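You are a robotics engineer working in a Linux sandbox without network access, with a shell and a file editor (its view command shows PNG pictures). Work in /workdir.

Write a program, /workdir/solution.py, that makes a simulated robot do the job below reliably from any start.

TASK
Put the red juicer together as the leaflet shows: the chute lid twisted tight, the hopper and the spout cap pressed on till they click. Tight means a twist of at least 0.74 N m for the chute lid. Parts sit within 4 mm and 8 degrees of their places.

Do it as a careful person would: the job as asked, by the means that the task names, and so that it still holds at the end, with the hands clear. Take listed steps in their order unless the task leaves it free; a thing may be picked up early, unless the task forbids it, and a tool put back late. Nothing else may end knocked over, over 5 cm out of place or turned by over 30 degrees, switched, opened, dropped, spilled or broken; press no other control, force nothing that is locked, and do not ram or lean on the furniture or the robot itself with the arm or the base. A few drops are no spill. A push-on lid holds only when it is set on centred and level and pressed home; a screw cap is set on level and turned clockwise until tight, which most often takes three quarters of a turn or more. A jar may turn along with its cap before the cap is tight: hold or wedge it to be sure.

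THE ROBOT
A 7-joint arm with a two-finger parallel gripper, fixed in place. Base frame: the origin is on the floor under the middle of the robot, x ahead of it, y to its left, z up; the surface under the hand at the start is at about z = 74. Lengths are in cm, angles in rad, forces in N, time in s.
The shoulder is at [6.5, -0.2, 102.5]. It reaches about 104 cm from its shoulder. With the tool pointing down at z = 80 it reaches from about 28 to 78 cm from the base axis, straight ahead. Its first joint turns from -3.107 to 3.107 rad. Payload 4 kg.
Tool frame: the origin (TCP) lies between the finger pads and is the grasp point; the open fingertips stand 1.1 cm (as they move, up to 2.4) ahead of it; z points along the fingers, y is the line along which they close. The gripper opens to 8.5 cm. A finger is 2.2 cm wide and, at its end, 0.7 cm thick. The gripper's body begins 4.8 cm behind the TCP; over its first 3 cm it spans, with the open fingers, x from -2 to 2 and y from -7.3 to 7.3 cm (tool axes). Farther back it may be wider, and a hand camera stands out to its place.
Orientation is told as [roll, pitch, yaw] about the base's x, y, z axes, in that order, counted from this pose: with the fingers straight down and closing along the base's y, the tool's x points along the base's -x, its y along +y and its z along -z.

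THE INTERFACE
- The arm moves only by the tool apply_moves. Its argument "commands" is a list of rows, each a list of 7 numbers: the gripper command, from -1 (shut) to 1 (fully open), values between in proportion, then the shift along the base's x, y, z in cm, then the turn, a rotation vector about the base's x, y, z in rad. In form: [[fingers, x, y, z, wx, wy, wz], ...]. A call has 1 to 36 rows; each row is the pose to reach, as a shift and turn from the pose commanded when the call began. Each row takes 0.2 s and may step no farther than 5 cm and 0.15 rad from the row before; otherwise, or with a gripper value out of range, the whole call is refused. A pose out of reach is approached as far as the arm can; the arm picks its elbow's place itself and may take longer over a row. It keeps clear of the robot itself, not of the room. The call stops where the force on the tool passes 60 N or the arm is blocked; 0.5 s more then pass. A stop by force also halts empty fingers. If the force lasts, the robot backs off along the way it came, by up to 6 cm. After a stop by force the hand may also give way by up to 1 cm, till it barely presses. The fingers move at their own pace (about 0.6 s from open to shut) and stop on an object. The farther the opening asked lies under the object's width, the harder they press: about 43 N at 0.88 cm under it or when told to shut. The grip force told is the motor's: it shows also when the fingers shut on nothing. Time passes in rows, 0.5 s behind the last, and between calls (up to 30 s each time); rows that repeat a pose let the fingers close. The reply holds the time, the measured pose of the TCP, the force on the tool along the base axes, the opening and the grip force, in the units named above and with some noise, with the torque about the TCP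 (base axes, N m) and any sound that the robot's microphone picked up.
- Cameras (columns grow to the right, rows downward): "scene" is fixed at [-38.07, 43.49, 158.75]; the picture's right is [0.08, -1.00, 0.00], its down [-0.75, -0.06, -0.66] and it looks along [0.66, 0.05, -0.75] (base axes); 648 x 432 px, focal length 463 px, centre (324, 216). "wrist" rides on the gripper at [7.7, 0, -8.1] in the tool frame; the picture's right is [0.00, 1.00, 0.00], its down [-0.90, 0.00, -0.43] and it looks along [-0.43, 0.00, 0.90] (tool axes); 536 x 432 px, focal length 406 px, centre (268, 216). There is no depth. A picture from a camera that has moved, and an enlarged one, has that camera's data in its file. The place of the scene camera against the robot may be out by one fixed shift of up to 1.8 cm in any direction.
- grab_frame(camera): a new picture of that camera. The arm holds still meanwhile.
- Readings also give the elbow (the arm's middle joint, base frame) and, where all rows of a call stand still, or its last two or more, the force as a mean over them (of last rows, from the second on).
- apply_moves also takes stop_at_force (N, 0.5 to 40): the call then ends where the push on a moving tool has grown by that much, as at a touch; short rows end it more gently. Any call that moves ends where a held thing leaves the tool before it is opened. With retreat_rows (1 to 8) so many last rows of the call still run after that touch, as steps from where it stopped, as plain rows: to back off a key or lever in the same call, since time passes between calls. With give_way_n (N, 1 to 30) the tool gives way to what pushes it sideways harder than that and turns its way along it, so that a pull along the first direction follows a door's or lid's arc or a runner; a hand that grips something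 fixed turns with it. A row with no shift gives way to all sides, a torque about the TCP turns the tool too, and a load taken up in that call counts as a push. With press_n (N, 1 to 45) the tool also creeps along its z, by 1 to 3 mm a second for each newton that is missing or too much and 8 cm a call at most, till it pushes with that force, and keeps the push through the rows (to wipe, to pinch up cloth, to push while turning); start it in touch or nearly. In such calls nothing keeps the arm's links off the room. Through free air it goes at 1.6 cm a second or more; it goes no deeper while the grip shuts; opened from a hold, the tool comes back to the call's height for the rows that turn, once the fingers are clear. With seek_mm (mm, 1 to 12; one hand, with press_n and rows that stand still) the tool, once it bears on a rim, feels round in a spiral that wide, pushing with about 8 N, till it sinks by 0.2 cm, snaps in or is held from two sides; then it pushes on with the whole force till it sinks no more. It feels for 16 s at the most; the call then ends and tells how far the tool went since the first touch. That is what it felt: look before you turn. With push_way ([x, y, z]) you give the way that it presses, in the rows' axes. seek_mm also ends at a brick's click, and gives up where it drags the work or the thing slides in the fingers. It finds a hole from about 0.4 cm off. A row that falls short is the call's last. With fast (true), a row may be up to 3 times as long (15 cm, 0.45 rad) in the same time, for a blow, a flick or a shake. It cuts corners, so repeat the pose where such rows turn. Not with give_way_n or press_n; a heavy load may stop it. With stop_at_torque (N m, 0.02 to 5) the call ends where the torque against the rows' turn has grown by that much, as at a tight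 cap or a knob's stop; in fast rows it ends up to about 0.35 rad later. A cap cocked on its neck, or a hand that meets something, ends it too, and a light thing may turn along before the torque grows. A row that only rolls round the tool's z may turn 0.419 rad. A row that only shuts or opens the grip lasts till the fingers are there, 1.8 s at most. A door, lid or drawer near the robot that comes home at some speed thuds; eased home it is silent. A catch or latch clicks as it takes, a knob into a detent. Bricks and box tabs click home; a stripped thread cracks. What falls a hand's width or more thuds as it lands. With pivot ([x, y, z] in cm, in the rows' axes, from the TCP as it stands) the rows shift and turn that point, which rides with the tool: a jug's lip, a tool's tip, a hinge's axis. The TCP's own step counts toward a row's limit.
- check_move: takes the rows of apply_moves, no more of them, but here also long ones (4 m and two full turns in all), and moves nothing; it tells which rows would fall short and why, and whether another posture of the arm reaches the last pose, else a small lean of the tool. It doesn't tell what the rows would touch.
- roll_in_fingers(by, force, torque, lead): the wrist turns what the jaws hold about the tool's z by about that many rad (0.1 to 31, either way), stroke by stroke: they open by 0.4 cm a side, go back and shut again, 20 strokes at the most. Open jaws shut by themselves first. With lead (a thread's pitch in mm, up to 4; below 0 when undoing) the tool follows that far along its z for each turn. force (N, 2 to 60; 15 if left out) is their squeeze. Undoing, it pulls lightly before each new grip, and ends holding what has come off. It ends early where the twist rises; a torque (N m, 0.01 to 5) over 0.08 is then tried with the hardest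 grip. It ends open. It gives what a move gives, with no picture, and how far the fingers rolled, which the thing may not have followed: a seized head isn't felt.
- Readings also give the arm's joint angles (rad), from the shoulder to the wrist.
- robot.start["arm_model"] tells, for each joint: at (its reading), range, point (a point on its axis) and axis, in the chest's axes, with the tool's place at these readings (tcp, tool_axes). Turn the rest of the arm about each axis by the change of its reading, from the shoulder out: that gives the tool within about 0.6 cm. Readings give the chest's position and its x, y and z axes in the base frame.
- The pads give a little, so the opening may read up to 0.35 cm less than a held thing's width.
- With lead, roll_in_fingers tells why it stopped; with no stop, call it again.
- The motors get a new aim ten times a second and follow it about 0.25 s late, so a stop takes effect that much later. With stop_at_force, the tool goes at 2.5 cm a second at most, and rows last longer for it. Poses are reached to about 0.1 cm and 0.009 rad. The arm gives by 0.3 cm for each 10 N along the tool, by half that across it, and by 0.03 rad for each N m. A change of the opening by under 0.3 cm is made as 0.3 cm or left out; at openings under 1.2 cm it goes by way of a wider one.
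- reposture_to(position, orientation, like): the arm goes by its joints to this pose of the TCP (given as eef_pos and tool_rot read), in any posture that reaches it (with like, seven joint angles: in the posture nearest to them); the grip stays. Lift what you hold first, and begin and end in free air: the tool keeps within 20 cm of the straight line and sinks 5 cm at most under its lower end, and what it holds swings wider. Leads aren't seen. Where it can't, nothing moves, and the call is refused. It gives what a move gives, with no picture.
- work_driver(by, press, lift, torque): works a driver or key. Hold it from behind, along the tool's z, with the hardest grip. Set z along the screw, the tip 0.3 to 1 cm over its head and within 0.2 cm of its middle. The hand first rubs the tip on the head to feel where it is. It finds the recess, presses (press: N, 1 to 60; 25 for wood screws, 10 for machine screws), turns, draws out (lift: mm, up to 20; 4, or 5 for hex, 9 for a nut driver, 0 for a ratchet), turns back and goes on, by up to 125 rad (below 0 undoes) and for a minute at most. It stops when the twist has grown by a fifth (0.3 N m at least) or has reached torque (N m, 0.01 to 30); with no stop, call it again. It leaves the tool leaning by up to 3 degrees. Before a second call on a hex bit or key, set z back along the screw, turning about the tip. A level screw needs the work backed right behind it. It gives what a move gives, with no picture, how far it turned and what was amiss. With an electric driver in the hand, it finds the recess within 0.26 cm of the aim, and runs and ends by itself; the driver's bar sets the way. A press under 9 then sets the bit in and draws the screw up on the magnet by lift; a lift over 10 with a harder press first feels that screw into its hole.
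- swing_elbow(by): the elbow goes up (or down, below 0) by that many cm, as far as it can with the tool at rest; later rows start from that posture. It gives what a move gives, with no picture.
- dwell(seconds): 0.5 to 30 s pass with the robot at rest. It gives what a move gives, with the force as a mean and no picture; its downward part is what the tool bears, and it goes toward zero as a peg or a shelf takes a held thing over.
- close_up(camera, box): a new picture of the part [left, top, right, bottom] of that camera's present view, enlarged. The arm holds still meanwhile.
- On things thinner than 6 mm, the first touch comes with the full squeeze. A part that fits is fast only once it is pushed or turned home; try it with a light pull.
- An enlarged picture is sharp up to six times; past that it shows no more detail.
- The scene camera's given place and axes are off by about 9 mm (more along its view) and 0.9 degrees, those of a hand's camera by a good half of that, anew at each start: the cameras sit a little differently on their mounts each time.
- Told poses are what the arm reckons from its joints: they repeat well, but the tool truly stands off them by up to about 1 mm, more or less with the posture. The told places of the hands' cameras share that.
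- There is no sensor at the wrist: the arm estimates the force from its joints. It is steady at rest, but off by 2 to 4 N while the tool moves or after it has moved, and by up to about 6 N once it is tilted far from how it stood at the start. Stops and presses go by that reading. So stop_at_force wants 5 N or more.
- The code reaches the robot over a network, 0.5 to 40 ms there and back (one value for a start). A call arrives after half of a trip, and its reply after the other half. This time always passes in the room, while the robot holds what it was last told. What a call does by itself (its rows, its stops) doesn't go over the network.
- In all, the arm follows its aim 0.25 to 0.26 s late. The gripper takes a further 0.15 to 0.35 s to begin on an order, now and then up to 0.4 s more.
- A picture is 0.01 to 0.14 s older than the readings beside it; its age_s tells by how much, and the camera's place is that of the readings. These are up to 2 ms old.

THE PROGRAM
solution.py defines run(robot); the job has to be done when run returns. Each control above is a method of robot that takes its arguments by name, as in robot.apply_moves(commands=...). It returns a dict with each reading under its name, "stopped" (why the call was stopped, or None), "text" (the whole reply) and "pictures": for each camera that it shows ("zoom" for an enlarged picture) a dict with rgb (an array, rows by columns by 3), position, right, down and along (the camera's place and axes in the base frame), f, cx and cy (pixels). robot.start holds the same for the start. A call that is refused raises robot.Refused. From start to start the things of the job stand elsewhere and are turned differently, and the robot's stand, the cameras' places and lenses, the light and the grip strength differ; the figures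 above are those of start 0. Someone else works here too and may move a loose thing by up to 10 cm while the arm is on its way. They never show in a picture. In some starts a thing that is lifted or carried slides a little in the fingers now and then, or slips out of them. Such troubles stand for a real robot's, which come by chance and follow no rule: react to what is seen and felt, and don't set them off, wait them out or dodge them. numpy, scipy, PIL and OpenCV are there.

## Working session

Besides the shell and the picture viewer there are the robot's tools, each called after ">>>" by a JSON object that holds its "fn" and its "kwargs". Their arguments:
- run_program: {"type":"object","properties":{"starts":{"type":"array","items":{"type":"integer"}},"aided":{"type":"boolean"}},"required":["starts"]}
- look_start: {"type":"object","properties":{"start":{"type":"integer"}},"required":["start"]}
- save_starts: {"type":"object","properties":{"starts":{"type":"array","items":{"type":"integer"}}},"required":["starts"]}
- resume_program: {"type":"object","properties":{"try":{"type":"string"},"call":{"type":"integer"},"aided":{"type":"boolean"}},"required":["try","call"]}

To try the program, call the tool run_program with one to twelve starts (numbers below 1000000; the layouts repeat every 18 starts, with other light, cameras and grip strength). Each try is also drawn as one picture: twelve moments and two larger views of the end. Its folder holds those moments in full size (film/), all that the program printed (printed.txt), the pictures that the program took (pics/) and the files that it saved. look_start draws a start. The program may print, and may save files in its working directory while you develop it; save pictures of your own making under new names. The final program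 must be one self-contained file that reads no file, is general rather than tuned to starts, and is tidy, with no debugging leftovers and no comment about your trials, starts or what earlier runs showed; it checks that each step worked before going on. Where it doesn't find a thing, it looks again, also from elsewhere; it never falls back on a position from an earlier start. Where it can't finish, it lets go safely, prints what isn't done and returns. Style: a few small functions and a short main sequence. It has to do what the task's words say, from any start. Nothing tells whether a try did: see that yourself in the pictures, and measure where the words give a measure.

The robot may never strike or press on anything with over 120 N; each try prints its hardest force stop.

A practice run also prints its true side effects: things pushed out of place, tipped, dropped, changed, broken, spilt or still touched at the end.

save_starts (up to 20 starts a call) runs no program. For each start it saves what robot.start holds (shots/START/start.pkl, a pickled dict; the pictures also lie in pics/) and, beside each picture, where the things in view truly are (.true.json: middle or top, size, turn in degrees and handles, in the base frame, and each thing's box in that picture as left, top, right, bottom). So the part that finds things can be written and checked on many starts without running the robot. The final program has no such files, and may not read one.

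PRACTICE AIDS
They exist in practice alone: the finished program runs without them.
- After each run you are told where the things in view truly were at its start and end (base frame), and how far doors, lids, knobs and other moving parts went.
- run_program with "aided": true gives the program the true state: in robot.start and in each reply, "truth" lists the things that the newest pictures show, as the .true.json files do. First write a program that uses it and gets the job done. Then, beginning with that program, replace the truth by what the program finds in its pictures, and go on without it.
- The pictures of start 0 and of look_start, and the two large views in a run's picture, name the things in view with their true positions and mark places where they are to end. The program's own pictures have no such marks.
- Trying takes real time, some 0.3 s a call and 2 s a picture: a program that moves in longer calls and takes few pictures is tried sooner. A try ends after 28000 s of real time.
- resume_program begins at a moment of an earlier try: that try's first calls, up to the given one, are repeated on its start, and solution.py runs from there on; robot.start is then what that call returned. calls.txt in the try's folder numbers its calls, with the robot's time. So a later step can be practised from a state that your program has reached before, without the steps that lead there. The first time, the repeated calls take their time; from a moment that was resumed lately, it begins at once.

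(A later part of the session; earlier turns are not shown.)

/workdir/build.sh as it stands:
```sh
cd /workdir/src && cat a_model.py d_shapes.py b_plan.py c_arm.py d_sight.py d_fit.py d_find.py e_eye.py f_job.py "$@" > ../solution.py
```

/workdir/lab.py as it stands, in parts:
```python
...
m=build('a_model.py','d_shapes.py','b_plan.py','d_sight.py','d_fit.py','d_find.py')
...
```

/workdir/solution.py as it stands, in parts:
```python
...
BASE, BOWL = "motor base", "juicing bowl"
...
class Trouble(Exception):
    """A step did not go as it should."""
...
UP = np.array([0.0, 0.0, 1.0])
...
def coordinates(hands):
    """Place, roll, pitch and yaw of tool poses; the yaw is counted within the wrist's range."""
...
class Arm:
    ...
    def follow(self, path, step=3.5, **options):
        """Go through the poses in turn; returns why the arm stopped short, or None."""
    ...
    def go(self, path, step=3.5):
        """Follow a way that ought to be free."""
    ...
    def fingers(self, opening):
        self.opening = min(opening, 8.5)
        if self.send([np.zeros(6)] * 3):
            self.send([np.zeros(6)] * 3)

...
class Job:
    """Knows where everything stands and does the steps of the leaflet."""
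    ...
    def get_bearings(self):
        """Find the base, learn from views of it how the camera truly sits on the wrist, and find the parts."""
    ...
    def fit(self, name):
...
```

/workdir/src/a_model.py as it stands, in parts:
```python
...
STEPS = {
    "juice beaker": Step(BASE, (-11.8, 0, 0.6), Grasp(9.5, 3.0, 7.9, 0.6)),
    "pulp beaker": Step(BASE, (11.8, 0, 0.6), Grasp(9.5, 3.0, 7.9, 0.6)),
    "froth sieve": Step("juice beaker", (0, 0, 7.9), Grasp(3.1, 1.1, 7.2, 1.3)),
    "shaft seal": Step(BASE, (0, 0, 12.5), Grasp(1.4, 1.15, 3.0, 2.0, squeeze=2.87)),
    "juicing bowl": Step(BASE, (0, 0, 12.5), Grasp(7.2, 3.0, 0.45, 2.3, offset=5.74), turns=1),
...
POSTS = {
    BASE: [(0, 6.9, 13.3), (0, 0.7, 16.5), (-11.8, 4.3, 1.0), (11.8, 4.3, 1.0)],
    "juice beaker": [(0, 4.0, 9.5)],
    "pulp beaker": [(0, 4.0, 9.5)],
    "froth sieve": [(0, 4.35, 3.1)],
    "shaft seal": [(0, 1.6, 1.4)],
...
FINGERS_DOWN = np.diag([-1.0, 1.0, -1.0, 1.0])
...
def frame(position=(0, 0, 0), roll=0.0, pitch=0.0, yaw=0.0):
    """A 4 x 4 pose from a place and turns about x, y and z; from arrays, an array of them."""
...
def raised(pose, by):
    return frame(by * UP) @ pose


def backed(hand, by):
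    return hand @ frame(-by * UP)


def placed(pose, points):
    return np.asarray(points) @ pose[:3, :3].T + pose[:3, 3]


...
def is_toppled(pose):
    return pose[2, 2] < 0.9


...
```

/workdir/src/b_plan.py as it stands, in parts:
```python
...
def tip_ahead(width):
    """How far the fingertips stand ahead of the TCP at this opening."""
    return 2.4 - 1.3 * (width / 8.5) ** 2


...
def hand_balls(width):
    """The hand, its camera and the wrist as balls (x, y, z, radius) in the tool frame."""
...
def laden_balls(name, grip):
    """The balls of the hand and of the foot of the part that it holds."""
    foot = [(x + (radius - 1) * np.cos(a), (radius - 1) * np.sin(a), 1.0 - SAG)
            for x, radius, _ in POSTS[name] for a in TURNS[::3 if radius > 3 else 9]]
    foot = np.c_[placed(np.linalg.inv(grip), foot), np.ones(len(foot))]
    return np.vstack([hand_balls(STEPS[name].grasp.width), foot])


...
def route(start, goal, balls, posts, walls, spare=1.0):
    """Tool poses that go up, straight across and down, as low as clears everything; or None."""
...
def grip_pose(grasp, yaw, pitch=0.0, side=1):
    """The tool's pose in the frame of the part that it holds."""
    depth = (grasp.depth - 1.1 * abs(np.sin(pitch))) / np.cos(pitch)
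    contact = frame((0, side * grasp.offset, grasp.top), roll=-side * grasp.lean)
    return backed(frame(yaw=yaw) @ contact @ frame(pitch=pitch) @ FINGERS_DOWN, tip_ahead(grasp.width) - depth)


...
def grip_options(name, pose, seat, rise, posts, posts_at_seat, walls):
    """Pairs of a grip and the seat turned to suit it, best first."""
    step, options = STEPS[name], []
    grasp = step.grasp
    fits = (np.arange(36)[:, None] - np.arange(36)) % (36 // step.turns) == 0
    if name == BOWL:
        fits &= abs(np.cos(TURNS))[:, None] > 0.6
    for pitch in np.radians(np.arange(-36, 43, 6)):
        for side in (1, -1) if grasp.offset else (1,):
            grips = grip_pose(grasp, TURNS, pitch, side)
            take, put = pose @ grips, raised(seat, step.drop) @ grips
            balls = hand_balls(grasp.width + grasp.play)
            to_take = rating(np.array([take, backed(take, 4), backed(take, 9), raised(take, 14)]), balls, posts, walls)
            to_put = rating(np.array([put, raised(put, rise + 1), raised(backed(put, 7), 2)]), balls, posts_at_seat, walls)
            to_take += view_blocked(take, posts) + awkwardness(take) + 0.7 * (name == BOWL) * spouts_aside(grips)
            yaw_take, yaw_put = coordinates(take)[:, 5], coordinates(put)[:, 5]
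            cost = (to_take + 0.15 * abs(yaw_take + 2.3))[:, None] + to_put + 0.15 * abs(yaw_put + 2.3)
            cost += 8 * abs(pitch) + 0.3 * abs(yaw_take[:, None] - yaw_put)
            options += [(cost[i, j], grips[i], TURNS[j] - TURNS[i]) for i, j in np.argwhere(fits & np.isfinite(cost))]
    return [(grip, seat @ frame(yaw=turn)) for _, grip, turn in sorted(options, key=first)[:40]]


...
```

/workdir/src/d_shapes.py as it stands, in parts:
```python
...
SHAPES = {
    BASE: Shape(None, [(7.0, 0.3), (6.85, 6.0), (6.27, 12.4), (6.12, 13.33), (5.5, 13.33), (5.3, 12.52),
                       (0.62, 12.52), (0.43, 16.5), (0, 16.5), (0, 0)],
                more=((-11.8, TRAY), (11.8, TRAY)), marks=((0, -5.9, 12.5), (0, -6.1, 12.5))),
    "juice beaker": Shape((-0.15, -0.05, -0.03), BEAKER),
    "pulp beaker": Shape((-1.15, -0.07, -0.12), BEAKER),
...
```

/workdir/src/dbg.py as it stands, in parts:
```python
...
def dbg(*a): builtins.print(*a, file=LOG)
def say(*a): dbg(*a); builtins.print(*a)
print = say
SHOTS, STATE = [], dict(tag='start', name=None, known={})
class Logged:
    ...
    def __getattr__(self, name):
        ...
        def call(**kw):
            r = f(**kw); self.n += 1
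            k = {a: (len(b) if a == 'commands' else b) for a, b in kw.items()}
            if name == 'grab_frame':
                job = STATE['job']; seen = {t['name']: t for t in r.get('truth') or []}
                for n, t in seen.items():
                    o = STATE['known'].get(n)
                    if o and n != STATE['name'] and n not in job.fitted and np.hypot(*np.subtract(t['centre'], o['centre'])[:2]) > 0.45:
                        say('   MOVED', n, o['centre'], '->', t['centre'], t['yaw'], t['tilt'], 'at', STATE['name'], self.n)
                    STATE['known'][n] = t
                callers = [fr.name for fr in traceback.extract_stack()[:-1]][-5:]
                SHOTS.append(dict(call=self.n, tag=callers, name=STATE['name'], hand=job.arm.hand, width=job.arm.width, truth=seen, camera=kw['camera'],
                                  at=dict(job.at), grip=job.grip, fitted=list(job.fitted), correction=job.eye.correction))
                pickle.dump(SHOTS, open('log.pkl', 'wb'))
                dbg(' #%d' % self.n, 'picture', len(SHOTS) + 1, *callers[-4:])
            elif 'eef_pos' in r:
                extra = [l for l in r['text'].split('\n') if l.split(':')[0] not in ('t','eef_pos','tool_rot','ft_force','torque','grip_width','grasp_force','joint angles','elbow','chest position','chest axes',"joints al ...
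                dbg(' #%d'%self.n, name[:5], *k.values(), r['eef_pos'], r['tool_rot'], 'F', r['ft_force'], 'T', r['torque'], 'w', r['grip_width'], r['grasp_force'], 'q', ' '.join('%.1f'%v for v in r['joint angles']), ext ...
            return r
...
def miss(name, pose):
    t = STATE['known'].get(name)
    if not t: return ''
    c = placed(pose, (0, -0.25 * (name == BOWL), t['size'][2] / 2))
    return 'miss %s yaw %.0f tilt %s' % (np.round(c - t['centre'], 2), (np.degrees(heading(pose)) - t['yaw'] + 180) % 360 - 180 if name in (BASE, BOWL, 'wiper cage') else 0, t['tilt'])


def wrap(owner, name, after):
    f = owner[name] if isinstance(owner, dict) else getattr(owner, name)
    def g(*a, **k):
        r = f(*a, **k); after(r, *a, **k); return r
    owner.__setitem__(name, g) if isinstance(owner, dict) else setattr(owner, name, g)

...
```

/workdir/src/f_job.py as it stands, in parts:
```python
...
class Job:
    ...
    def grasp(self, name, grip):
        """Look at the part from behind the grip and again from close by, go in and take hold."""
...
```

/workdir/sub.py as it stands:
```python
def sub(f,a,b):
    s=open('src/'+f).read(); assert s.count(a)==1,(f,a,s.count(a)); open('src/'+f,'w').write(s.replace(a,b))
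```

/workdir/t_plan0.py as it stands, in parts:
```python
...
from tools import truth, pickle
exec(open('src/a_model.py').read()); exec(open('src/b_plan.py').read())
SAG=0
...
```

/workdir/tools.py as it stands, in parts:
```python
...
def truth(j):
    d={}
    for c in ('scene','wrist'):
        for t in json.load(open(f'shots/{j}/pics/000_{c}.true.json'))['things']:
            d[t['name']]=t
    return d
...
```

```bash
cd /workdir && sed -n 66,123p runs/026_start70/log.txt | cut -c1-250; cat > t23.py <<'EOF'
"""feasibility of taking lying parts"""
from lab import *
from tools import truth
from multiprocessing import Pool
from itertools import product
def world(j):
    at={}
    for jj in (j,j+18):
      for n,t in truth(jj).items():
        if n in m.POSTS:
            p=m.frame([*t['centre'][:2],74],yaw=np.radians(t['yaw']))
            at[n]=p@m.frame([0,0.25,0]) if n=='juicing bowl' else p
    return at
def posts(at,but=()):
    return np.array([(*m.placed(p,[x,0,0])[:2],r,p[2,3]+h) for n,p in at.items() if n not in but for x,r,h in m.POSTS[n]])
def lying(name):
    shape=m.SHAPES[name]; (foot,low),(widest,high)=shape.section[0],max(shape.section)
    tipped=m.frame(pitch=np.arctan2(high-low,widest-foot)); return m.raised(tipped,-m.placed(tipped,(foot,0,low))[2])
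def cases(j,per=2):
    at=world(j); B=at[m.BASE]; rng=np.random.default_rng(j)
    xm=max(m.placed(np.linalg.inv(B),p[:3,3])[0]+m.POSTS[n][0][1] for n,p in at.items())
    walls=np.array([(*m.placed(B,[max(47,xm+3)+3,y,0])[:2],3,200) for y in range(-15,50,3)])
    for n,s in m.STEPS.items():
        seat=at[s.parent]@m.frame(s.place)
        if n in m.SLIM and n in at:
            P=posts(at,[n]); k=0
            for _ in range(300):
                c=at[n][:3,3]+rng.random()**2*(B-at[n])[:3,3]+np.r_[rng.normal(0,4,2),0]
                q=m.frame(c,yaw=rng.random()*6.283)@m.frame((-5,0,0))@lying(n)
                if min((np.hypot(*(P[:,:2]-m.placed(q,(0,0,z))[:2]).T)-P[:,2]).min() for z in (1,5,8))>3.5:
                    yield n,q,dict(at),seat,walls; k+=1
                    if k==per: break
        at[n]=seat
def work(j):
    out=[]
    for n,q,at,seat,walls in cases(j):
        P=np.vstack([posts(at,[n]),(0,0,999,74)]); co=np.hypot(*(P[:,:2]-seat[:2,3]).T)<0.6; rise=P[co,3].max()+3.1-seat[2,3]
        ops=m.grip_options(n,q,seat,rise,P,P[~co],walls); g0=m.STEPS[n].grasp
        hand=m.frame(at[m.BASE][:3,3]+[0,0,35],yaw=-2.3)@m.FINGERS_DOWN; res=None
        for spare,(g,st) in product((1.0,0.3),ops[:12]):
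            if m.route(hand,m.backed(q@g,9),m.hand_balls(g0.width+g0.play),P[:-1],walls,spare) and m.route(m.raised(q@g,2),m.raised(st@g,rise),m.laden_balls(n,g),P,walls,spare):
                res=g,st; break
        d=(q[:3,3]-m.SHOULDER)[:2]; rel=np.degrees((np.arctan2(q[1,2],q[0,2])-np.arctan2(d[1],d[0])+np.pi)%(2*np.pi)-np.pi)
        out.append((n,j,round(np.linalg.norm(d)),round(rel),len(ops),res and (round(np.degrees(np.arccos(-(q@res[0])[2,2]))),round(np.degrees(np.arccos(-(res[1]@res[0])[2,2]))))))
    return out
if __name__=='__main__':
    with Pool(2) as Pl: R=sorted(sum(Pl.map(work,range(0,18,int(sys.argv[1]))),[]))
    for n in m.SLIM:
        r=[x for x in R if x[0]==n]; print(n,sum(x[-1] is not None for x in r),'/',len(r))
        print('   fail',[x[2:5] for x in r if x[-1] is None]); print('   ok',[(*x[2:4],x[-1]) for x in r if x[-1]])
EOF
export OMP_NUM_THREADS=1 OPENBLAS_NUM_THREADS=1; time python t23.py 2
```

```text
   fit froth sieve 0.76 miss [0.05 0.01 0.07] yaw 0 tilt 0
 #43 apply 3 [26.63, 77.42, 85.48] [0.007, 0.52, -2.262] F [-1.2, -1.2, -1.4] T [0.24, -0.22, -0.16] w 8.52 0.1 q 1.5 1.1 0.4 0.8 -0.1 0.8 -0.5 
 #44 picture 16 _tip grasp locate look
   fit juice beaker 0.75 miss [0.08 0.11 0.01] yaw 0 tilt 0
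 #45 apply 8 8 [27.7, 78.96, 82.16] [-0.004, 0.523, -2.258] F [-1.1, -0.4, -0.4] T [0.08, -0.35, -0.26] w 8.52 0.0 q 1.5 1.2 0.3 0.8 -0.1 0.8 -0.5 
 #46 apply 3 [27.69, 78.97, 82.16] [-0.004, 0.523, -2.258] F [-1.1, 0.0, -0.2] T [0.09, -0.33, -0.28] w 7.75 39.5 q 1.5 1.2 0.3 0.8 -0.1 0.8 -0.5 ['mean force: [-1.08, -0.06, -0.2]']
 #47 apply 3 [27.69, 78.95, 84.63] [-0.005, 0.523, -2.258] F [-1.3, 0.7, -0.5] T [0.08, -0.34, -0.28] w 7.75 39.6 q 1.5 1.1 0.3 0.8 -0.1 0.8 -0.5 
 #48 apply 11 5.5 [27.73, 78.93, 82.16] [-0.004, 0.523, -2.258] F [-2.0, -1.1, 1.9] T [0.12, -0.39, -0.19] w 7.75 39.5 q 1.5 1.2 0.3 0.8 -0.1 0.8 -0.5 ["stopped in row 11: the force on the tool changed by as much as was asked; the commanded pose now 
   TIPPED juice beaker 0
 #49 apply 3 [27.73, 78.93, 82.16] [-0.004, 0.523, -2.258] F [-1.9, -0.9, 1.3] T [0.13, -0.35, -0.18] w 8.52 0.0 q 1.5 1.2 0.3 0.8 -0.1 0.8 -0.5 ['mean force: [-1.9, -0.84, 1.43]']
 #50 apply 4 [25.83, 76.6, 92.39] [-0.004, 0.523, -2.258] F [-0.7, 0.4, 0.5] T [0.01, -0.01, -0.13] w 8.52 0.0 q 1.5 1.0 0.3 0.8 -0.0 0.9 -0.5 
===== juice beaker t 106.0 cpu 85
 #51 apply 2 [24.92, 75.45, 89.9] [0.005, 0.527, -2.264] F [-1.3, 0.1, -1.1] T [0.12, -0.29, -0.13] w 8.52 0.0 q 1.6 1.0 0.4 1.0 -0.0 0.8 -0.5 
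 #52 picture 17 set_in grasp locate look
   fit juice beaker 0.72 miss [ 0.05  0.13 -0.01] yaw 0 tilt 0
   fit froth sieve 0.76 miss [0.05 0.06 0.06] yaw 0 tilt 0
 #53 apply 3 [26.55, 77.55, 85.45] [-0.004, 0.523, -2.269] F [0.7, -0.2, 0.4] T [0.14, -0.05, -0.13] w 8.52 0.0 q 1.5 1.1 0.3 0.9 -0.0 0.8 -0.5 
 #54 picture 18 set_in grasp locate look
   fit juice beaker 0.75 miss [ 0.08  0.1  -0.  ] yaw 0 tilt 0
 #55 apply 8 8 [27.81, 79.04, 82.12] [-0.002, 0.522, -2.26] F [0.0, -0.9, 0.4] T [0.06, -0.18, -0.05] w 8.52 0.1 q 1.5 1.2 0.3 0.8 -0.0 0.8 -0.5 
 #56 apply 3 [27.8, 79.04, 82.16] [-0.002, 0.522, -2.26] F [-1.5, -0.1, 0.9] T [0.09, -0.38, -0.13] w 7.75 40.0 q 1.5 1.2 0.3 0.8 -0.0 0.8 -0.5 ['mean force: [-0.92, -0.39, 0.97]']
 #57 apply 3 [27.73, 79.01, 84.16] [-0.002, 0.522, -2.262] F [-2.1, 0.7, -2.2] T [0.0, -0.46, -0.21] w 7.75 40.0 q 1.5 1.1 0.3 0.7 -0.0 0.8 -0.5 
 #58 picture 19 fit set_in grip look
   fit juice beaker 0.83 miss [ 0.11  0.11 -0.03] yaw 0 tilt 0
   fit juice beaker 0.82 miss [ 0.11  0.11 -0.02] yaw 0 tilt 0
 #59 apply 19 [20.28, 55.63, 86.24] [0.002, 0.525, 2.545] F [-0.1, -3.2, 1.0] T [0.45, -0.09, 0.43] w 7.75 39.2 q 1.8 1.1 0.8 1.0 -0.2 1.4 -1.9 
 #60 swing 10 [20.26, 55.68, 86.3] [0.002, 0.525, 2.547] F [0.7, -3.3, 0.1] T [0.25, -0.02, 0.29] w 7.75 39.7 q 1.7 1.0 0.4 1.0 0.1 1.4 -2.1 ['out of reach, approached as far as the arm can: row 1']
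 #61 picture 20 fit set_in grip look
   fit juice beaker 0.87 miss [ 0.07 -0.05  0.08] yaw 0 tilt 0
   fit juice beaker 0.87 miss [ 0.07 -0.05  0.08] yaw 0 tilt 0
   fit motor base 0.59 miss [ 0.08 -0.03  0.15] yaw 0 tilt 0
 #62 apply 8 5.5 [20.21, 55.62, 83.32] [0.002, 0.525, 2.547] F [0.5, -3.9, 2.2] T [0.41, 0.09, 0.29] w 7.75 39.7 q 1.7 1.1 0.4 1.0 0.1 1.4 -2.1 
 #63 apply 12 5.5 [20.23, 55.67, 82.8] [0.002, 0.525, 2.547] F [0.2, -3.1, 3.2] T [0.18, 0.06, 0.24] w 7.75 39.1 q 1.7 1.1 0.4 1.0 0.1 1.4 -2.1 ["stopped in row 9: the force on the tool changed by as much as was asked; the commanded pose now lies on 
   lowered juice beaker [0.01 0.01 0.04]
 #64 apply 3 [20.24, 55.67, 82.79] [0.002, 0.525, 2.547] F [0.1, -3.1, 2.9] T [0.17, 0.01, 0.24] w 8.52 0.0 q 1.7 1.1 0.4 1.0 0.1 1.4 -2.1 ['mean force: [0.14, -3.04, 2.99]']
 #65 apply 8 [17.33, 57.69, 92.31] [0.002, 0.525, 2.547] F [0.8, -2.3, 1.5] T [0.28, 0.06, 0.11] w 8.52 0.0 q 1.7 1.0 0.4 0.8 0.1 1.7 -2.1 
 #66 picture 21 set_in verify locate look
   fit juice beaker 0.81 miss [ 0.05 -0.07 -0.  ] yaw 0 tilt 0
   fit motor base 0.54 miss [ 0.09 -0.07  0.05] yaw -0 tilt 0
 #67 apply 22 [50.35, 52.1, 90.89] [-0.003, 0.101, -1.382] F [-0.5, 0.9, 0.8] T [-0.14, -0.11, -0.08] w 8.52 0.1 q 0.7 1.0 -0.4 0.7 0.3 1.4 0.8 
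 #68 apply 1 [50.38, 52.05, 90.85] [0.003, 0.105, -1.393] F [-2.0, 0.7, -0.1] T [0.01, -0.27, -0.26] w 8.52 0.0 q 0.7 1.0 -0.4 0.7 0.3 1.4 0.8 
 #69 apply 1 [50.53, 52.1, 90.8] [0.004, 0.105, -1.384] F [-1.8, 0.2, 0.4] T [-0.04, -0.26, -0.19] w 8.52 0.0 q 0.7 1.0 -0.4 0.7 0.3 1.4 0.8 
 #70 apply 1 [50.39, 52.17, 90.84] [-0.01, 0.103, -1.384] F [-1.2, 0.2, 0.6] T [-0.03, -0.11, -0.17] w 8.52 0.1 q 0.7 1.0 -0.4 0.7 0.3 1.4 0.8 
 #71 picture 22 _tip grasp locate look
   fit pulp beaker 0.81 miss [-0.01  0.06 -0.08] yaw 0 tilt 0
   fit screw auger 0.65 miss [-0.05  0.08  0.01] yaw 0 tilt 0
 #72 apply 3 [50.34, 52.58, 85.66] [0.004, 0.104, -1.383] F [-0.5, -0.1, 1.1] T [0.16, -0.2, -0.22] w 8.52 0.0 q 0.7 1.1 -0.4 0.8 0.3 1.3 0.8 
 #73 picture 23 _tip grasp locate look
   fit pulp beaker 0.83 miss [-0.02  0.06 -0.02] yaw 0 tilt 0
 #74 apply 8 8 [50.28, 53.03, 81.86] [0.004, 0.105, -1.391] F [-3.1, 1.1, 2.2] T [-0.14, -0.58, -0.21] w 8.52 0.0 q 0.7 1.1 -0.4 0.8 0.3 1.2 0.8 
 #75 apply 3 [50.27, 53.03, 81.91] [0.002, 0.105, -1.391] F [-2.8, 1.1, 2.0] T [-0.11, -0.53, -0.2] w 7.85 39.4 q 0.7 1.1 -0.4 0.8 0.3 1.2 0.8 ['mean force: [-2.85, 1.0, 2.09]']
 #76 apply 3 [50.35, 53.02, 84.38] [0.002, 0.105, -1.391] F [-1.0, 0.6, -0.3] T [-0.01, -0.08, -0.11] w 7.85 39.4 q 0.7 1.1 -0.4 0.8 0.3 1.3 0.8 
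 #77 apply 8 [49.89, 53.43, 84.74] [0.035, 0.84, -1.355] F [-2.1, 2.4, -4.1] T [-0.1, -0.25, -0.32] w 7.85 39.7 q 0.1 1.2 -0.9 1.4 0.1 0.5 1.2 ['the upper arm leant on something, up to 58 N', 'hardest press of base, trunk or arm so far: 52 N', 'stops
   tip failed the arm has stopped in row 8: the arm was blocked (upper arm on something outside); the commanded pose is now the measured one
 #78 apply 3 [49.81, 53.79, 85.27] [0.061, 0.857, -1.319] F [-2.4, 3.3, 0.9] T [-0.06, -0.16, -0.62] w 8.52 0.4 q 0.1 1.2 -0.9 1.4 0.1 0.5 1.3 ['mean force: [2.24, -0.33, -7.56]', 'the upper arm leant on something, up to 50 N', 'hardest press of base
 #79 apply 3 [49.87, 53.82, 85.35] [0.061, 0.857, -1.319] F [-3.1, 2.8, -0.3] T [-0.02, -0.26, -0.67] w 8.52 0.1 q 0.1 1.2 -0.9 1.4 0.1 0.5 1.3 ['mean force: [-2.68, 2.96, -0.05]', 'the upper arm leant on something, up to 14 N', 'hardest press of bas
 #80 apply 4 [48.29, 53.71, 85.74] [0.035, 0.861, -1.309] F [-0.3, 3.0, 1.6] T [-0.42, -0.12, -0.18] w 8.52 0.1 q 0.1 1.1 -0.9 1.4 -0.0 0.5 1.4 ['the upper arm leant on something, up to 56 N', 'hardest press of base, trunk or arm so far: 52 N', 'stop
Stopped: the arm has stopped in row 2: the arm was blocked (upper arm on something outside); the commanded pose is now the measured one. Not done: pulp beaker, froth sieve, shaft seal, juicing bowl, spout cap, wiper cage, cone strainer, screw auger, 
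juice beaker 2 / 18
   fail [(55, -64, 0), (68, 175, 0), (69, -33, 0), (73, -13, 0), (57, -72, 0), (65, -140, 0), (73, 42, 0), (76, -177, 0), (58, 42, 0), (63, -115, 0), (57, -26, 0), (67, 4, 0), (62, -127, 0), (70, 165, 0), (85, 173, 0), (88, -153, 0)]
   ok [(61, 117, (51, 36)), (74, 103, (46, 42))]
pulp beaker 4 / 18
   fail [(54, 78, 0), (56, 66, 0), (72, 178, 0), (67, 69, 0), (72, 150, 0), (64, 44, 0), (59, 101, 0), (67, 151, 0), (53, 38, 0), (59, 139, 0), (48, -95, 0), (54, 154, 0), (60, -74, 0), (72, 117, 0)]
   ok [(74, -133, (51, 36)), (83, -163, (46, 42)), (71, 102, (46, 42)), (73, 103, (46, 42))]
screw auger 13 / 18
   fail [(66, 153, 0), (72, -178, 0), (73, -70, 0), (61, -10, 0), (67, 164, 0)]
   ok [(67, 76, (41, 42)), (74, 172, (41, 42)), (71, 115, (44, 30)), (77, 134, (44, 30)), (65, -146, (33, 42)), (86, 107, (46, 42)), (70, -77, (46, 42)), (76, -105, (41, 36)), (62, -104, (44, 30)), (56, -113, (38, 36)), (67, -80, (36, 42)), (62, -95, (32, 42)), (66, 92, (45, 30))]
food pusher 6 / 18
   fail [(35, 2, 0), (49, 53, 0), (80, 103, 0), (55, 148, 0), (57, 96, 0), (57, 170, 0), (54, 88, 0), (55, 82, 0), (42, -58, 0), (47, 162, 0), (44, 12, 0), (51, 57, 0)]
   ok [(45, 77, (43, 42)), (63, 151, (43, 42)), (61, -125, (43, 42)), (57, -153, (43, 42)), (44, -75, (43, 42)), (58, -112, (43, 42))]
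real	0m15.280s
user	0m25.206s
sys	0m1.887s
```

```bash
cd /workdir && cp -r src old/src_ctx6 && python - <<'EOF'
from sub import sub
sub('b_plan.py','''    depth = (grasp.depth - 1.1 * abs(np.sin(pitch))) / np.cos(pitch)
    contact = frame((0, side * grasp.offset, grasp.top), roll=-side * grasp.lean)
    return backed(frame(yaw=yaw) @ contact @ frame(pitch=pitch) @ FINGERS_DOWN, tip_ahead(grasp.width) - depth)
''','''    depth = grasp.depth - 1.1 * abs(np.sin(pitch))
    past = min(depth / np.cos(pitch), 2.4)
    contact = frame((0, side * grasp.offset, grasp.top - depth + past * np.cos(pitch)), roll=-side * grasp.lean)
    return backed(frame(yaw=yaw) @ contact @ frame(pitch=pitch) @ FINGERS_DOWN, tip_ahead(grasp.width) - past)
''')
sub('b_plan.py','''    for pitch in np.radians(np.arange(-36, 43, 6)):
''','''    for pitch in np.radians(np.arange(-84, 85, 6) if is_toppled(pose) else np.arange(-36, 43, 6)):
''')
EOF
export OMP_NUM_THREADS=1 OPENBLAS_NUM_THREADS=1; time python t23.py 2
```

```text
juice beaker 4 / 18
   fail [(55, -64, 0), (68, 175, 0), (69, -33, 0), (73, -13, 0), (57, -72, 0), (65, -140, 0), (73, 42, 0), (76, -177, 0), (58, 42, 0), (63, -115, 0), (57, -26, 0), (67, 4, 0), (70, 165, 0), (85, 173, 0)]
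   ok [(61, 117, (45, 42)), (74, 103, (46, 42)), (62, -127, (33, 54)), (88, -153, (39, 48))]
pulp beaker 10 / 18
   fail [(54, 78, 0), (72, 178, 0), (67, 69, 0), (64, 44, 0), (59, 101, 0), (67, 151, 0), (53, 38, 0), (59, 139, 0)]
   ok [(56, 66, (35, 54)), (74, -133, (45, 42)), (83, -163, (33, 54)), (71, 102, (46, 42)), (72, 150, (35, 54)), (73, 103, (46, 42)), (48, -95, (21, 66)), (54, 154, (29, 60)), (60, -74, (35, 54)), (72, 117, (39, 48))]
screw auger 18 / 18
   fail []
   ok [(67, 76, (17, 60)), (74, 172, (20, 54)), (71, 115, (44, 30)), (77, 134, (44, 30)), (66, 153, (2, 72)), (72, -178, (14, 60)), (65, -146, (14, 60)), (73, -70, (19, 72)), (61, -10, (4, 78)), (86, 107, (31, 60)), (70, -77, (10, 72)), (76, -105, (41, 36)), (62, -104, (44, 30)), (67, 164, (10, 84)), (56, -113, (38, 36)), (67, -80, (22, 54)), (62, -95, (26, 48)), (66, 92, (26, 48))]
food pusher 15 / 18
   fail [(49, 53, 0), (80, 103, 0), (47, 162, 0)]
   ok [(35, 2, (7, 78)), (45, 77, (43, 42)), (63, 151, (43, 42)), (61, -125, (43, 42)), (55, 148, (31, 54)), (57, -153, (43, 42)), (57, 96, (25, 60)), (57, 170, (38, 48)), (44, -75, (13, 72)), (54, 88, (37, 48)), (55, 82, (37, 48)), (58, -112, (13, 72)), (42, -58, (37, 48)), (44, 12, (25, 60)), (51, 57, (25, 60))]
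real	0m23.296s
user	0m41.927s
sys	0m2.050s
```

```bash
cd /workdir && for r in runs/0*; do if [ -f $r/log.txt ]; then awk -v r=$r '/^=====/{n=$2" "$3} /left the tool/{ if ($0 ~ /^ #/) print r, n, substr($0,1,75), "|", substr($0, index($0," w "), 14), substr($0, index($0,"stopped in"), 18), (index($0,"heard")? substr($0,index($0,"heard"),30):"")}' $r/log.txt; fi; done
```

```text
runs/021_start11 feed hopper  #303 apply 7 [37.45, 43.37, 108.52] [-0.002, -0.004, -2.201] F [0.4, -0.2, |  w 4.75 0.1 q  stopped in row 3:  
runs/021_start12 feed hopper  #302 apply 7 [30.92, 39.51, 109.05] [-0.003, -0.001, -2.134] F [0.9, 0.0,  |  w 4.76 0.1 q  stopped in row 4:  
runs/021_start14 shaft seal  #104 apply 1 [74.59, -5.99, 76.44] [0.002, -0.002, -2.25] F [-0.9, -1.9, 1 |  w 3.0 1.7 q - stopped in row 1:  
runs/021_start14 feed hopper  #313 apply 7 [45.7, 20.29, 108.68] [0.0, 0.0, -2.667] F [0.6, -1.4, -2.4]  |  w 4.69 0.0 q  stopped in row 3:  
runs/021_start16 feed hopper  #318 apply 7 [28.12, 47.78, 108.48] [0.002, -0.003, -2.007] F [-0.5, -0.2, |  w 4.77 0.2 q  stopped in row 3:  
runs/021_start17 feed hopper  #320 apply 7 [33.18, 32.85, 108.72] [0.0, -0.003, -2.261] F [0.4, -2.3, -3 |  w 4.72 0.1 q  stopped in row 3:  
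runs/021_start18 pulp beaker  #63 apply 11 [35.81, 34.26, 96.87] [0.002, -0.001, 2.52] F [1.9, 1.4, -0.6 |  w 0.08 2.3 q  stopped in row 7:  heard: thud', 'stopped in row 
runs/021_start18 screw auger  #252 apply 13 [38.19, 44.69, 96.75] [-0.004, 0.108, -2.367] F [-0.4, 0.2,  |  w 0.0 29.1 q  stopped in row 8:  
runs/021_start18 feed hopper  #370 apply 7 [26.13, 39.77, 109.18] [0.002, 0.004, -2.038] F [0.8, -0.1, - |  w 4.72 0.0 q  stopped in row 4:  
runs/021_start21 feed hopper  #315 apply 7 [26.11, 46.82, 109.21] [-0.002, -0.005, -1.977] F [-0.5, -0.6 |  w 4.76 0.1 q  stopped in row 4:  
runs/021_start23 feed hopper  #315 apply 7 [36.51, 36.32, 109.08] [0.0, -0.004, -2.273] F [-0.8, 0.1, -2 |  w 4.75 0.1 q  stopped in row 4:  
runs/021_start23 food pusher  #328 apply 18 [46.76, 26.36, 103.42] [0.005, -0.004, -2.377] F [-0.8, -0.3 |  w 0.0 30.5 q  stopped in row 11: 
runs/021_start25 feed hopper  #320 apply 7 [22.93, 37.64, 108.53] [0.0, 0.0, -1.993] F [1.9, 1.6, 0.4] T |  w 4.75 0.0 q  stopped in row 3:  
runs/021_start28 feed hopper  #312 apply 7 [40.18, 32.84, 108.73] [0.0, 0.004, -2.377] F [0.8, -1.0, -0. |  w 4.68 0.0 q  stopped in row 3:  
runs/021_start31 feed hopper  #330 apply 7 [48.29, 14.53, 108.79] [0.0, -0.003, -2.81] F [0.1, 0.2, 0.4] |  w 4.76 0.2 q  stopped in row 3:  
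runs/021_start35 cone strainer  #201 apply 11 [44.96, 37.61, 101.35] [-0.258, 0.001, -2.374] F [0.0, 0.6,  |  w 0.0 22.1 q  stopped in row 7:  
runs/022_start36 shaft seal  #98 apply 3 [51.21, 39.25, 77.11] [-0.002, 0.002, -2.405] F [0.1, 3.9, -2. |  w 3.04 4.0 q  stopped in row 1:  
runs/022_start36 shaft seal  #135 apply 3 [51.31, 39.26, 78.45] [0.0, 0.0, -2.393] F [-0.9, 4.2, -1.6]  |  w 2.99 0.7 q  stopped in row 3:  
runs/022_start36 feed hopper  #362 apply 7 [25.95, 39.68, 109.28] [0.0, 0.003, -2.037] F [-0.6, 1.9, 0.3 |  w 4.51 0.0 q  stopped in row 4:  
runs/022_start39 feed hopper  #285 apply 7 [25.74, 46.8, 109.09] [0.0, 0.0, -1.969] F [0.7, -0.9, -0.1]  |  w 4.68 0.1 q  stopped in row 4:  
runs/023_start37 chute lid  #221 apply 15 [25.83, 47.42, 108.86] [-0.012, 0.016, -2.201] F [-2.4, 1.5, |  w 0.0 23.7 q  stopped in row 15: 
runs/023_start40 cone strainer  #253 apply 3 [36.22, 57.96, 83.03] [-0.253, 0.0, -2.313] F [-0.4, -0.4, 1. |  w 0.0 25.6 q  stopped in row 3:  
runs/023_start40 feed hopper  #387 apply 7 [38.26, 36.96, 108.65] [0.0, -0.002, -2.292] F [0.1, -0.8, 0. |  w 4.75 0.1 q  stopped in row 3:  
runs/023_start41 feed hopper  #299 apply 7 [36.59, 36.23, 109.2] [0.0, -0.002, -2.274] F [-0.9, 1.0, -2. |  w 4.74 0.1 q  stopped in row 4:  
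runs/023_start42 feed hopper  #297 apply 7 [36.74, 36.19, 108.86] [0.004, -0.005, -2.276] F [2.1, 0.1, - |  w 4.74 0.1 q  stopped in row 3:  
runs/023_start43 feed hopper  #413 apply 7 [22.98, 37.65, 108.73] [0.002, -0.002, -1.992] F [0.1, -0.7,  |  w 4.71 0.0 q  stopped in row 3:  
runs/023_start44 feed hopper  #323 apply 7 [38.71, 39.02, 106.62] [-0.003, -0.002, -2.269] F [-0.7, 0.9, |  w 4.08 0.0 q  stopped in row 2:  
runs/023_start45 feed hopper  #323 apply 7 [43.59, 36.33, 109.03] [0.002, -0.002, -2.374] F [1.2, 1.5, - |  w 4.68 0.1 q  stopped in row 4:  
runs/023_start46 feed hopper  #461 apply 7 [39.99, 32.98, 108.77] [0.007, -0.004, -2.368] F [-0.6, -0.6, |  w 4.67 0.0 q  stopped in row 3:  
runs/023_start47 feed hopper  #412 apply 7 [32.93, 46.84, 108.96] [0.0, -0.002, -2.094] F [0.1, -0.4, -0 |  w 4.76 0.1 q  stopped in row 4:  
runs/023_start48 feed hopper  #383 apply 7 [31.27, 39.26, 108.92] [0.001, -0.003, -2.147] F [-1.4, 0.7,  |  w 4.44 0.1 q  stopped in row 3:  
runs/023_start49 feed hopper  #523 apply 7 [48.32, 14.36, 109.31] [0.0, -0.003, -2.812] F [-2.1, 0.6, -1 |  w 4.72 0.0 q  stopped in row 4:  
runs/024_start38 screw auger  #220 apply 17 [65.41, 37.64, 86.04] [0.0, 0.523, -2.805] F [1.4, 0.0, -0.9 |  w 0.0 24.7 q  stopped in row 5:  
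runs/024_start38 feed hopper  #339 apply 7 [34.98, 42.32, 108.61] [0.002, -0.002, -2.178] F [1.3, -0.5,  |  w 4.77 0.0 q  stopped in row 3:  
runs/024_start46 feed hopper  #297 apply 7 [40.17, 32.63, 108.45] [0.005, -0.004, -2.382] F [-0.1, -0.8, |  w 4.64 0.0 q  stopped in row 3:  
runs/024_start49 feed hopper  #285 apply 7 [48.33, 14.49, 109.25] [0.0, 0.0, -2.81] F [-1.9, -0.2, -1.6] |  w 4.72 0.1 q  stopped in row 4:  
runs/024_start50 feed hopper  #333 apply 7 [45.92, 20.4, 108.86] [0.002, -0.005, -2.669] F [-1.0, 1.2, 1 |  w 4.68 0.0 q  stopped in row 3:  
runs/024_start51 feed hopper  #315 apply 7 [24.03, 38.37, 109.13] [-0.002, 0.004, -2.002] F [-0.2, -1.4, |  w 4.72 0.0 q  stopped in row 4:  
runs/024_start52 shaft seal  #104 apply 15 [62.12, 45.69, 85.04] [0.007, 0.424, -2.354] F [0.5, -0.1, - |  w 2.93 0.1 q  stopped in row 4:  
runs/024_start52 feed hopper  #331 apply 8 [28.04, 47.85, 109.13] [0.002, -0.002, -2.0] F [-0.1, -0.5, - |  w 4.71 0.0 q  stopped in row 4:  
runs/024_start53 feed hopper  #292 apply 7 [33.07, 32.65, 108.53] [0.0, 0.002, -2.258] F [-2.0, 1.4, -1. |  w 4.72 0.1 q  stopped in row 3:  
runs/024_start54 shaft seal  #107 apply 3 [51.19, 39.28, 76.5] [0.005, 0.002, -2.405] F [-0.3, -0.6, 0. |  w 2.84 0.1 q  stopped in row 3:  
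runs/024_start54 feed hopper  #297 apply 3 [34.92, 21.58, 81.82] [0.004, 0.007, -2.154] F [-0.4, -0.8, - |  w 0.0 33.4 q  stopped in row 3:  
runs/024_start54 feed hopper  #336 apply 7 [25.8, 39.91, 108.92] [0.002, -0.002, -2.031] F [-1.2, -0.9,  |  w 4.76 0.7 q  stopped in row 3:  
runs/024_start55 feed hopper  #312 apply 7 [26.57, 46.77, 108.24] [-0.003, -0.009, -1.981] F [0.3, 0.3,  |  w 4.32 0.0 q  stopped in row 3:  
runs/024_start55 food pusher  #326 apply 18 [36.04, 30.91, 96.64] [0.002, 0.108, -2.25] F [0.4, 0.0, 0.3 |  w 0.0 27.0 q  stopped in row 8:  
runs/024_start57 feed hopper  #328 apply 7 [26.17, 46.76, 109.22] [0.003, -0.007, -1.981] F [0.2, -0.1,  |  w 4.67 0.0 q  stopped in row 4:  
runs/024_start58 feed hopper  #342 apply 8 [49.98, 34.74, 108.0] [0.0, -0.003, -2.468] F [1.6, -0.5, -0. |  w 4.76 0.1 q  stopped in row 3:  
runs/025_start38 feed hopper  #434 apply 7 [36.75, 37.56, 108.43] [0.004, 0.0, -2.262] F [-0.6, 0.5, 0.2 |  w 4.67 0.1 q  stopped in row 3:  
runs/025_start55 feed hopper  #403 apply 8 [26.49, 46.72, 108.48] [0.001, 0.0, -1.984] F [-1.1, -0.4, 0. |  w 4.8 0.0 q 1 stopped in row 4:  
runs/025_start56 shaft seal  #102 apply 3 [54.8, 30.32, 76.52] [0.002, 0.005, -2.536] F [0.9, 0.3, 0.9] |  w 3.8 1.8 q 0 stopped in row 3:  
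runs/025_start56 feed hopper  #332 apply 7 [34.81, 42.41, 109.1] [0.0, 0.0, -2.168] F [0.3, -0.1, 0.1] T |  w 4.76 0.1 q  stopped in row 4:  
runs/025_start59 feed hopper  #347 apply 7 [39.53, 33.59, 108.81] [0.002, -0.002, -2.356] F [0.4, 0.7, - |  w 4.75 0.1 q  stopped in row 3:  
runs/025_start60 feed hopper  #316 apply 7 [36.48, 36.16, 108.86] [0.0, -0.005, -2.272] F [1.6, 0.4, 0.6 |  w 4.74 0.0 q  stopped in row 3:  
runs/025_start61 feed hopper  #412 apply 7 [23.14, 37.6, 108.85] [0.002, 0.0, -2.002] F [-0.3, 0.9, -1.3 |  w 4.49 0.1 q  stopped in row 3:  
runs/025_start62 chute lid  #236 apply 17 [62.6, 23.77, 92.82] [-0.002, -0.311, -0.396] F [-1.4, 0.7,  |  w 0.0 0.1 q 0 stopped in row 6:  
runs/025_start62 feed hopper  #337 apply 8 [38.7, 39.35, 108.71] [0.003, -0.005, -2.264] F [-1.5, -0.7,  |  w 4.68 0.1 q  stopped in row 4:  
runs/025_start63 cone strainer  #212 apply 12 [44.15, 47.31, 95.39] [-0.262, 0.004, -2.362] F [1.5, -0.9,  |  w 0.0 31.9 q  stopped in row 7:  
runs/025_start63 feed hopper  #331 apply 7 [43.56, 36.03, 108.62] [0.0, -0.002, -2.381] F [-0.2, -1.3, - |  w 4.72 0.0 q  stopped in row 3:  
runs/025_start64 feed hopper  #308 apply 7 [40.23, 32.56, 109.3] [0.0, 0.002, -2.384] F [-1.3, -2.3, 0.8 |  w 4.75 0.0 q  stopped in row 4:  
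runs/025_start65 feed hopper  #330 apply 8 [31.78, 52.5, 108.89] [-0.004, -0.009, -2.023] F [-0.2, 1.8,  |  w 4.72 0.0 q  stopped in row 4:  
runs/025_start66 feed hopper  #303 apply 7 [31.35, 39.42, 109.15] [-0.001, -0.002, -2.142] F [0.6, 0.8,  |  w 4.75 0.5 q  stopped in row 4:  
runs/025_start67 feed hopper  #323 apply 7 [48.18, 14.27, 108.72] [0.004, 0.0, -2.812] F [-0.6, 0.3, -0. |  w 4.72 0.0 q  stopped in row 3:  
```

```bash
cd /workdir && cat > src/drop.py <<'EOF'

# practice only: let parts fall on the way, once each, to exercise the recovery
_travel, _step2, DROPPED = Job.travel, Job.fit, set()
def _pick(self):
    rng = np.random.default_rng(int(abs(self.arm.robot.start['pictures']['wrist']['rgb'].astype(int).sum())) % 100000)
    return rng, {'screw auger', 'food pusher'} | set(rng.choice(['froth sieve', 'spout cap', 'wiper cage', 'cone strainer', 'feed hopper', 'shaft seal', 'chute lid', 'pulp beaker'], 2, replace=False))
def _drop(self, goal, name=None):
    if 'rng' not in STATE: STATE['rng'], STATE['drop'] = _pick(self)
    if name in STATE['drop'] and name not in DROPPED:
        DROPPED.add(name); arm = self.arm
        scene = arm.hand, goal, laden_balls(name, self.grip), self.posts(name), self.walls
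        path = route(*scene) or route(*scene, spare=0.0)
        marks = np.cumsum([np.linalg.norm((a - b)[:3, 3]) for a, b in zip([arm.hand] + path, path)])
        k = int(np.searchsorted(marks, STATE['rng'].uniform(0.15, 0.75) * marks[-1]))
        arm.go(path[:k + 1]); say('   DROP', name, arm.hand[:3, 3].round(1))
        arm.opening = min(8.5, arm.width + 1.5); arm.follow(path[k + 1:k + 6], step=2.5); arm.fingers(0)
        raise Trouble('dropped for the test')
    _travel(self, goal, name)
def _skip(self, name):
    try: _step2(self, name)
    except Trouble as t:
        say('   GAVE UP', name, t, STATE['known'].get(name))
        if name in (BOWL, 'chute lid', 'juice beaker', 'feed hopper'): raise
        del STEPS[name]; self.at.pop(name, None)
_again = Job.find_again
def _count(self, name):
    STATE[name] = STATE.get(name, 0) + 1
    if STATE[name] > 2: raise Trouble('enough')
    r = _again(self, name); t = STATE['known'].get(name); say('   FOUND', name, r, t['centre'], 'tilt', t['tilt'], miss(name, self.at[name])); return r
_plan = Job.plan
def _p(self, name):
    r = _plan(self, name)
    if is_toppled(self.at[name]): say('   PLAN', coordinates(self.at[name] @ r[0]).round(2), coordinates(r[1] @ r[0]).round(2))
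    return r
Job.travel, Job.fit, Job.find_again, Job.plan = _drop, _skip, _count, _p
def _run(robot):
    job = Job(robot)
    try:
        job.get_bearings()
        for name in list(STEPS): job.fit(name)
        say('end')
    except Trouble as t: say('Stopped', t)
wrap(globals(), 'find_toppled', lambda r, n, *a: dbg('   toppled', n, miss(n, r)))
EOF
sed -i "s/'q', ' '.join('%.1f'%v for v in r\['joint angles'\]), extra or '')/'q', ' '.join('%.1f'%v for v in r['joint angles']), 'el', r['elbow'], extra or '')/" src/dbg.py && grep -c "'el'" src/dbg.py && sh build.sh dbg.py drop.py && python -c "import ast;ast.parse(open('solution.py').read())"
```

```text
1
```

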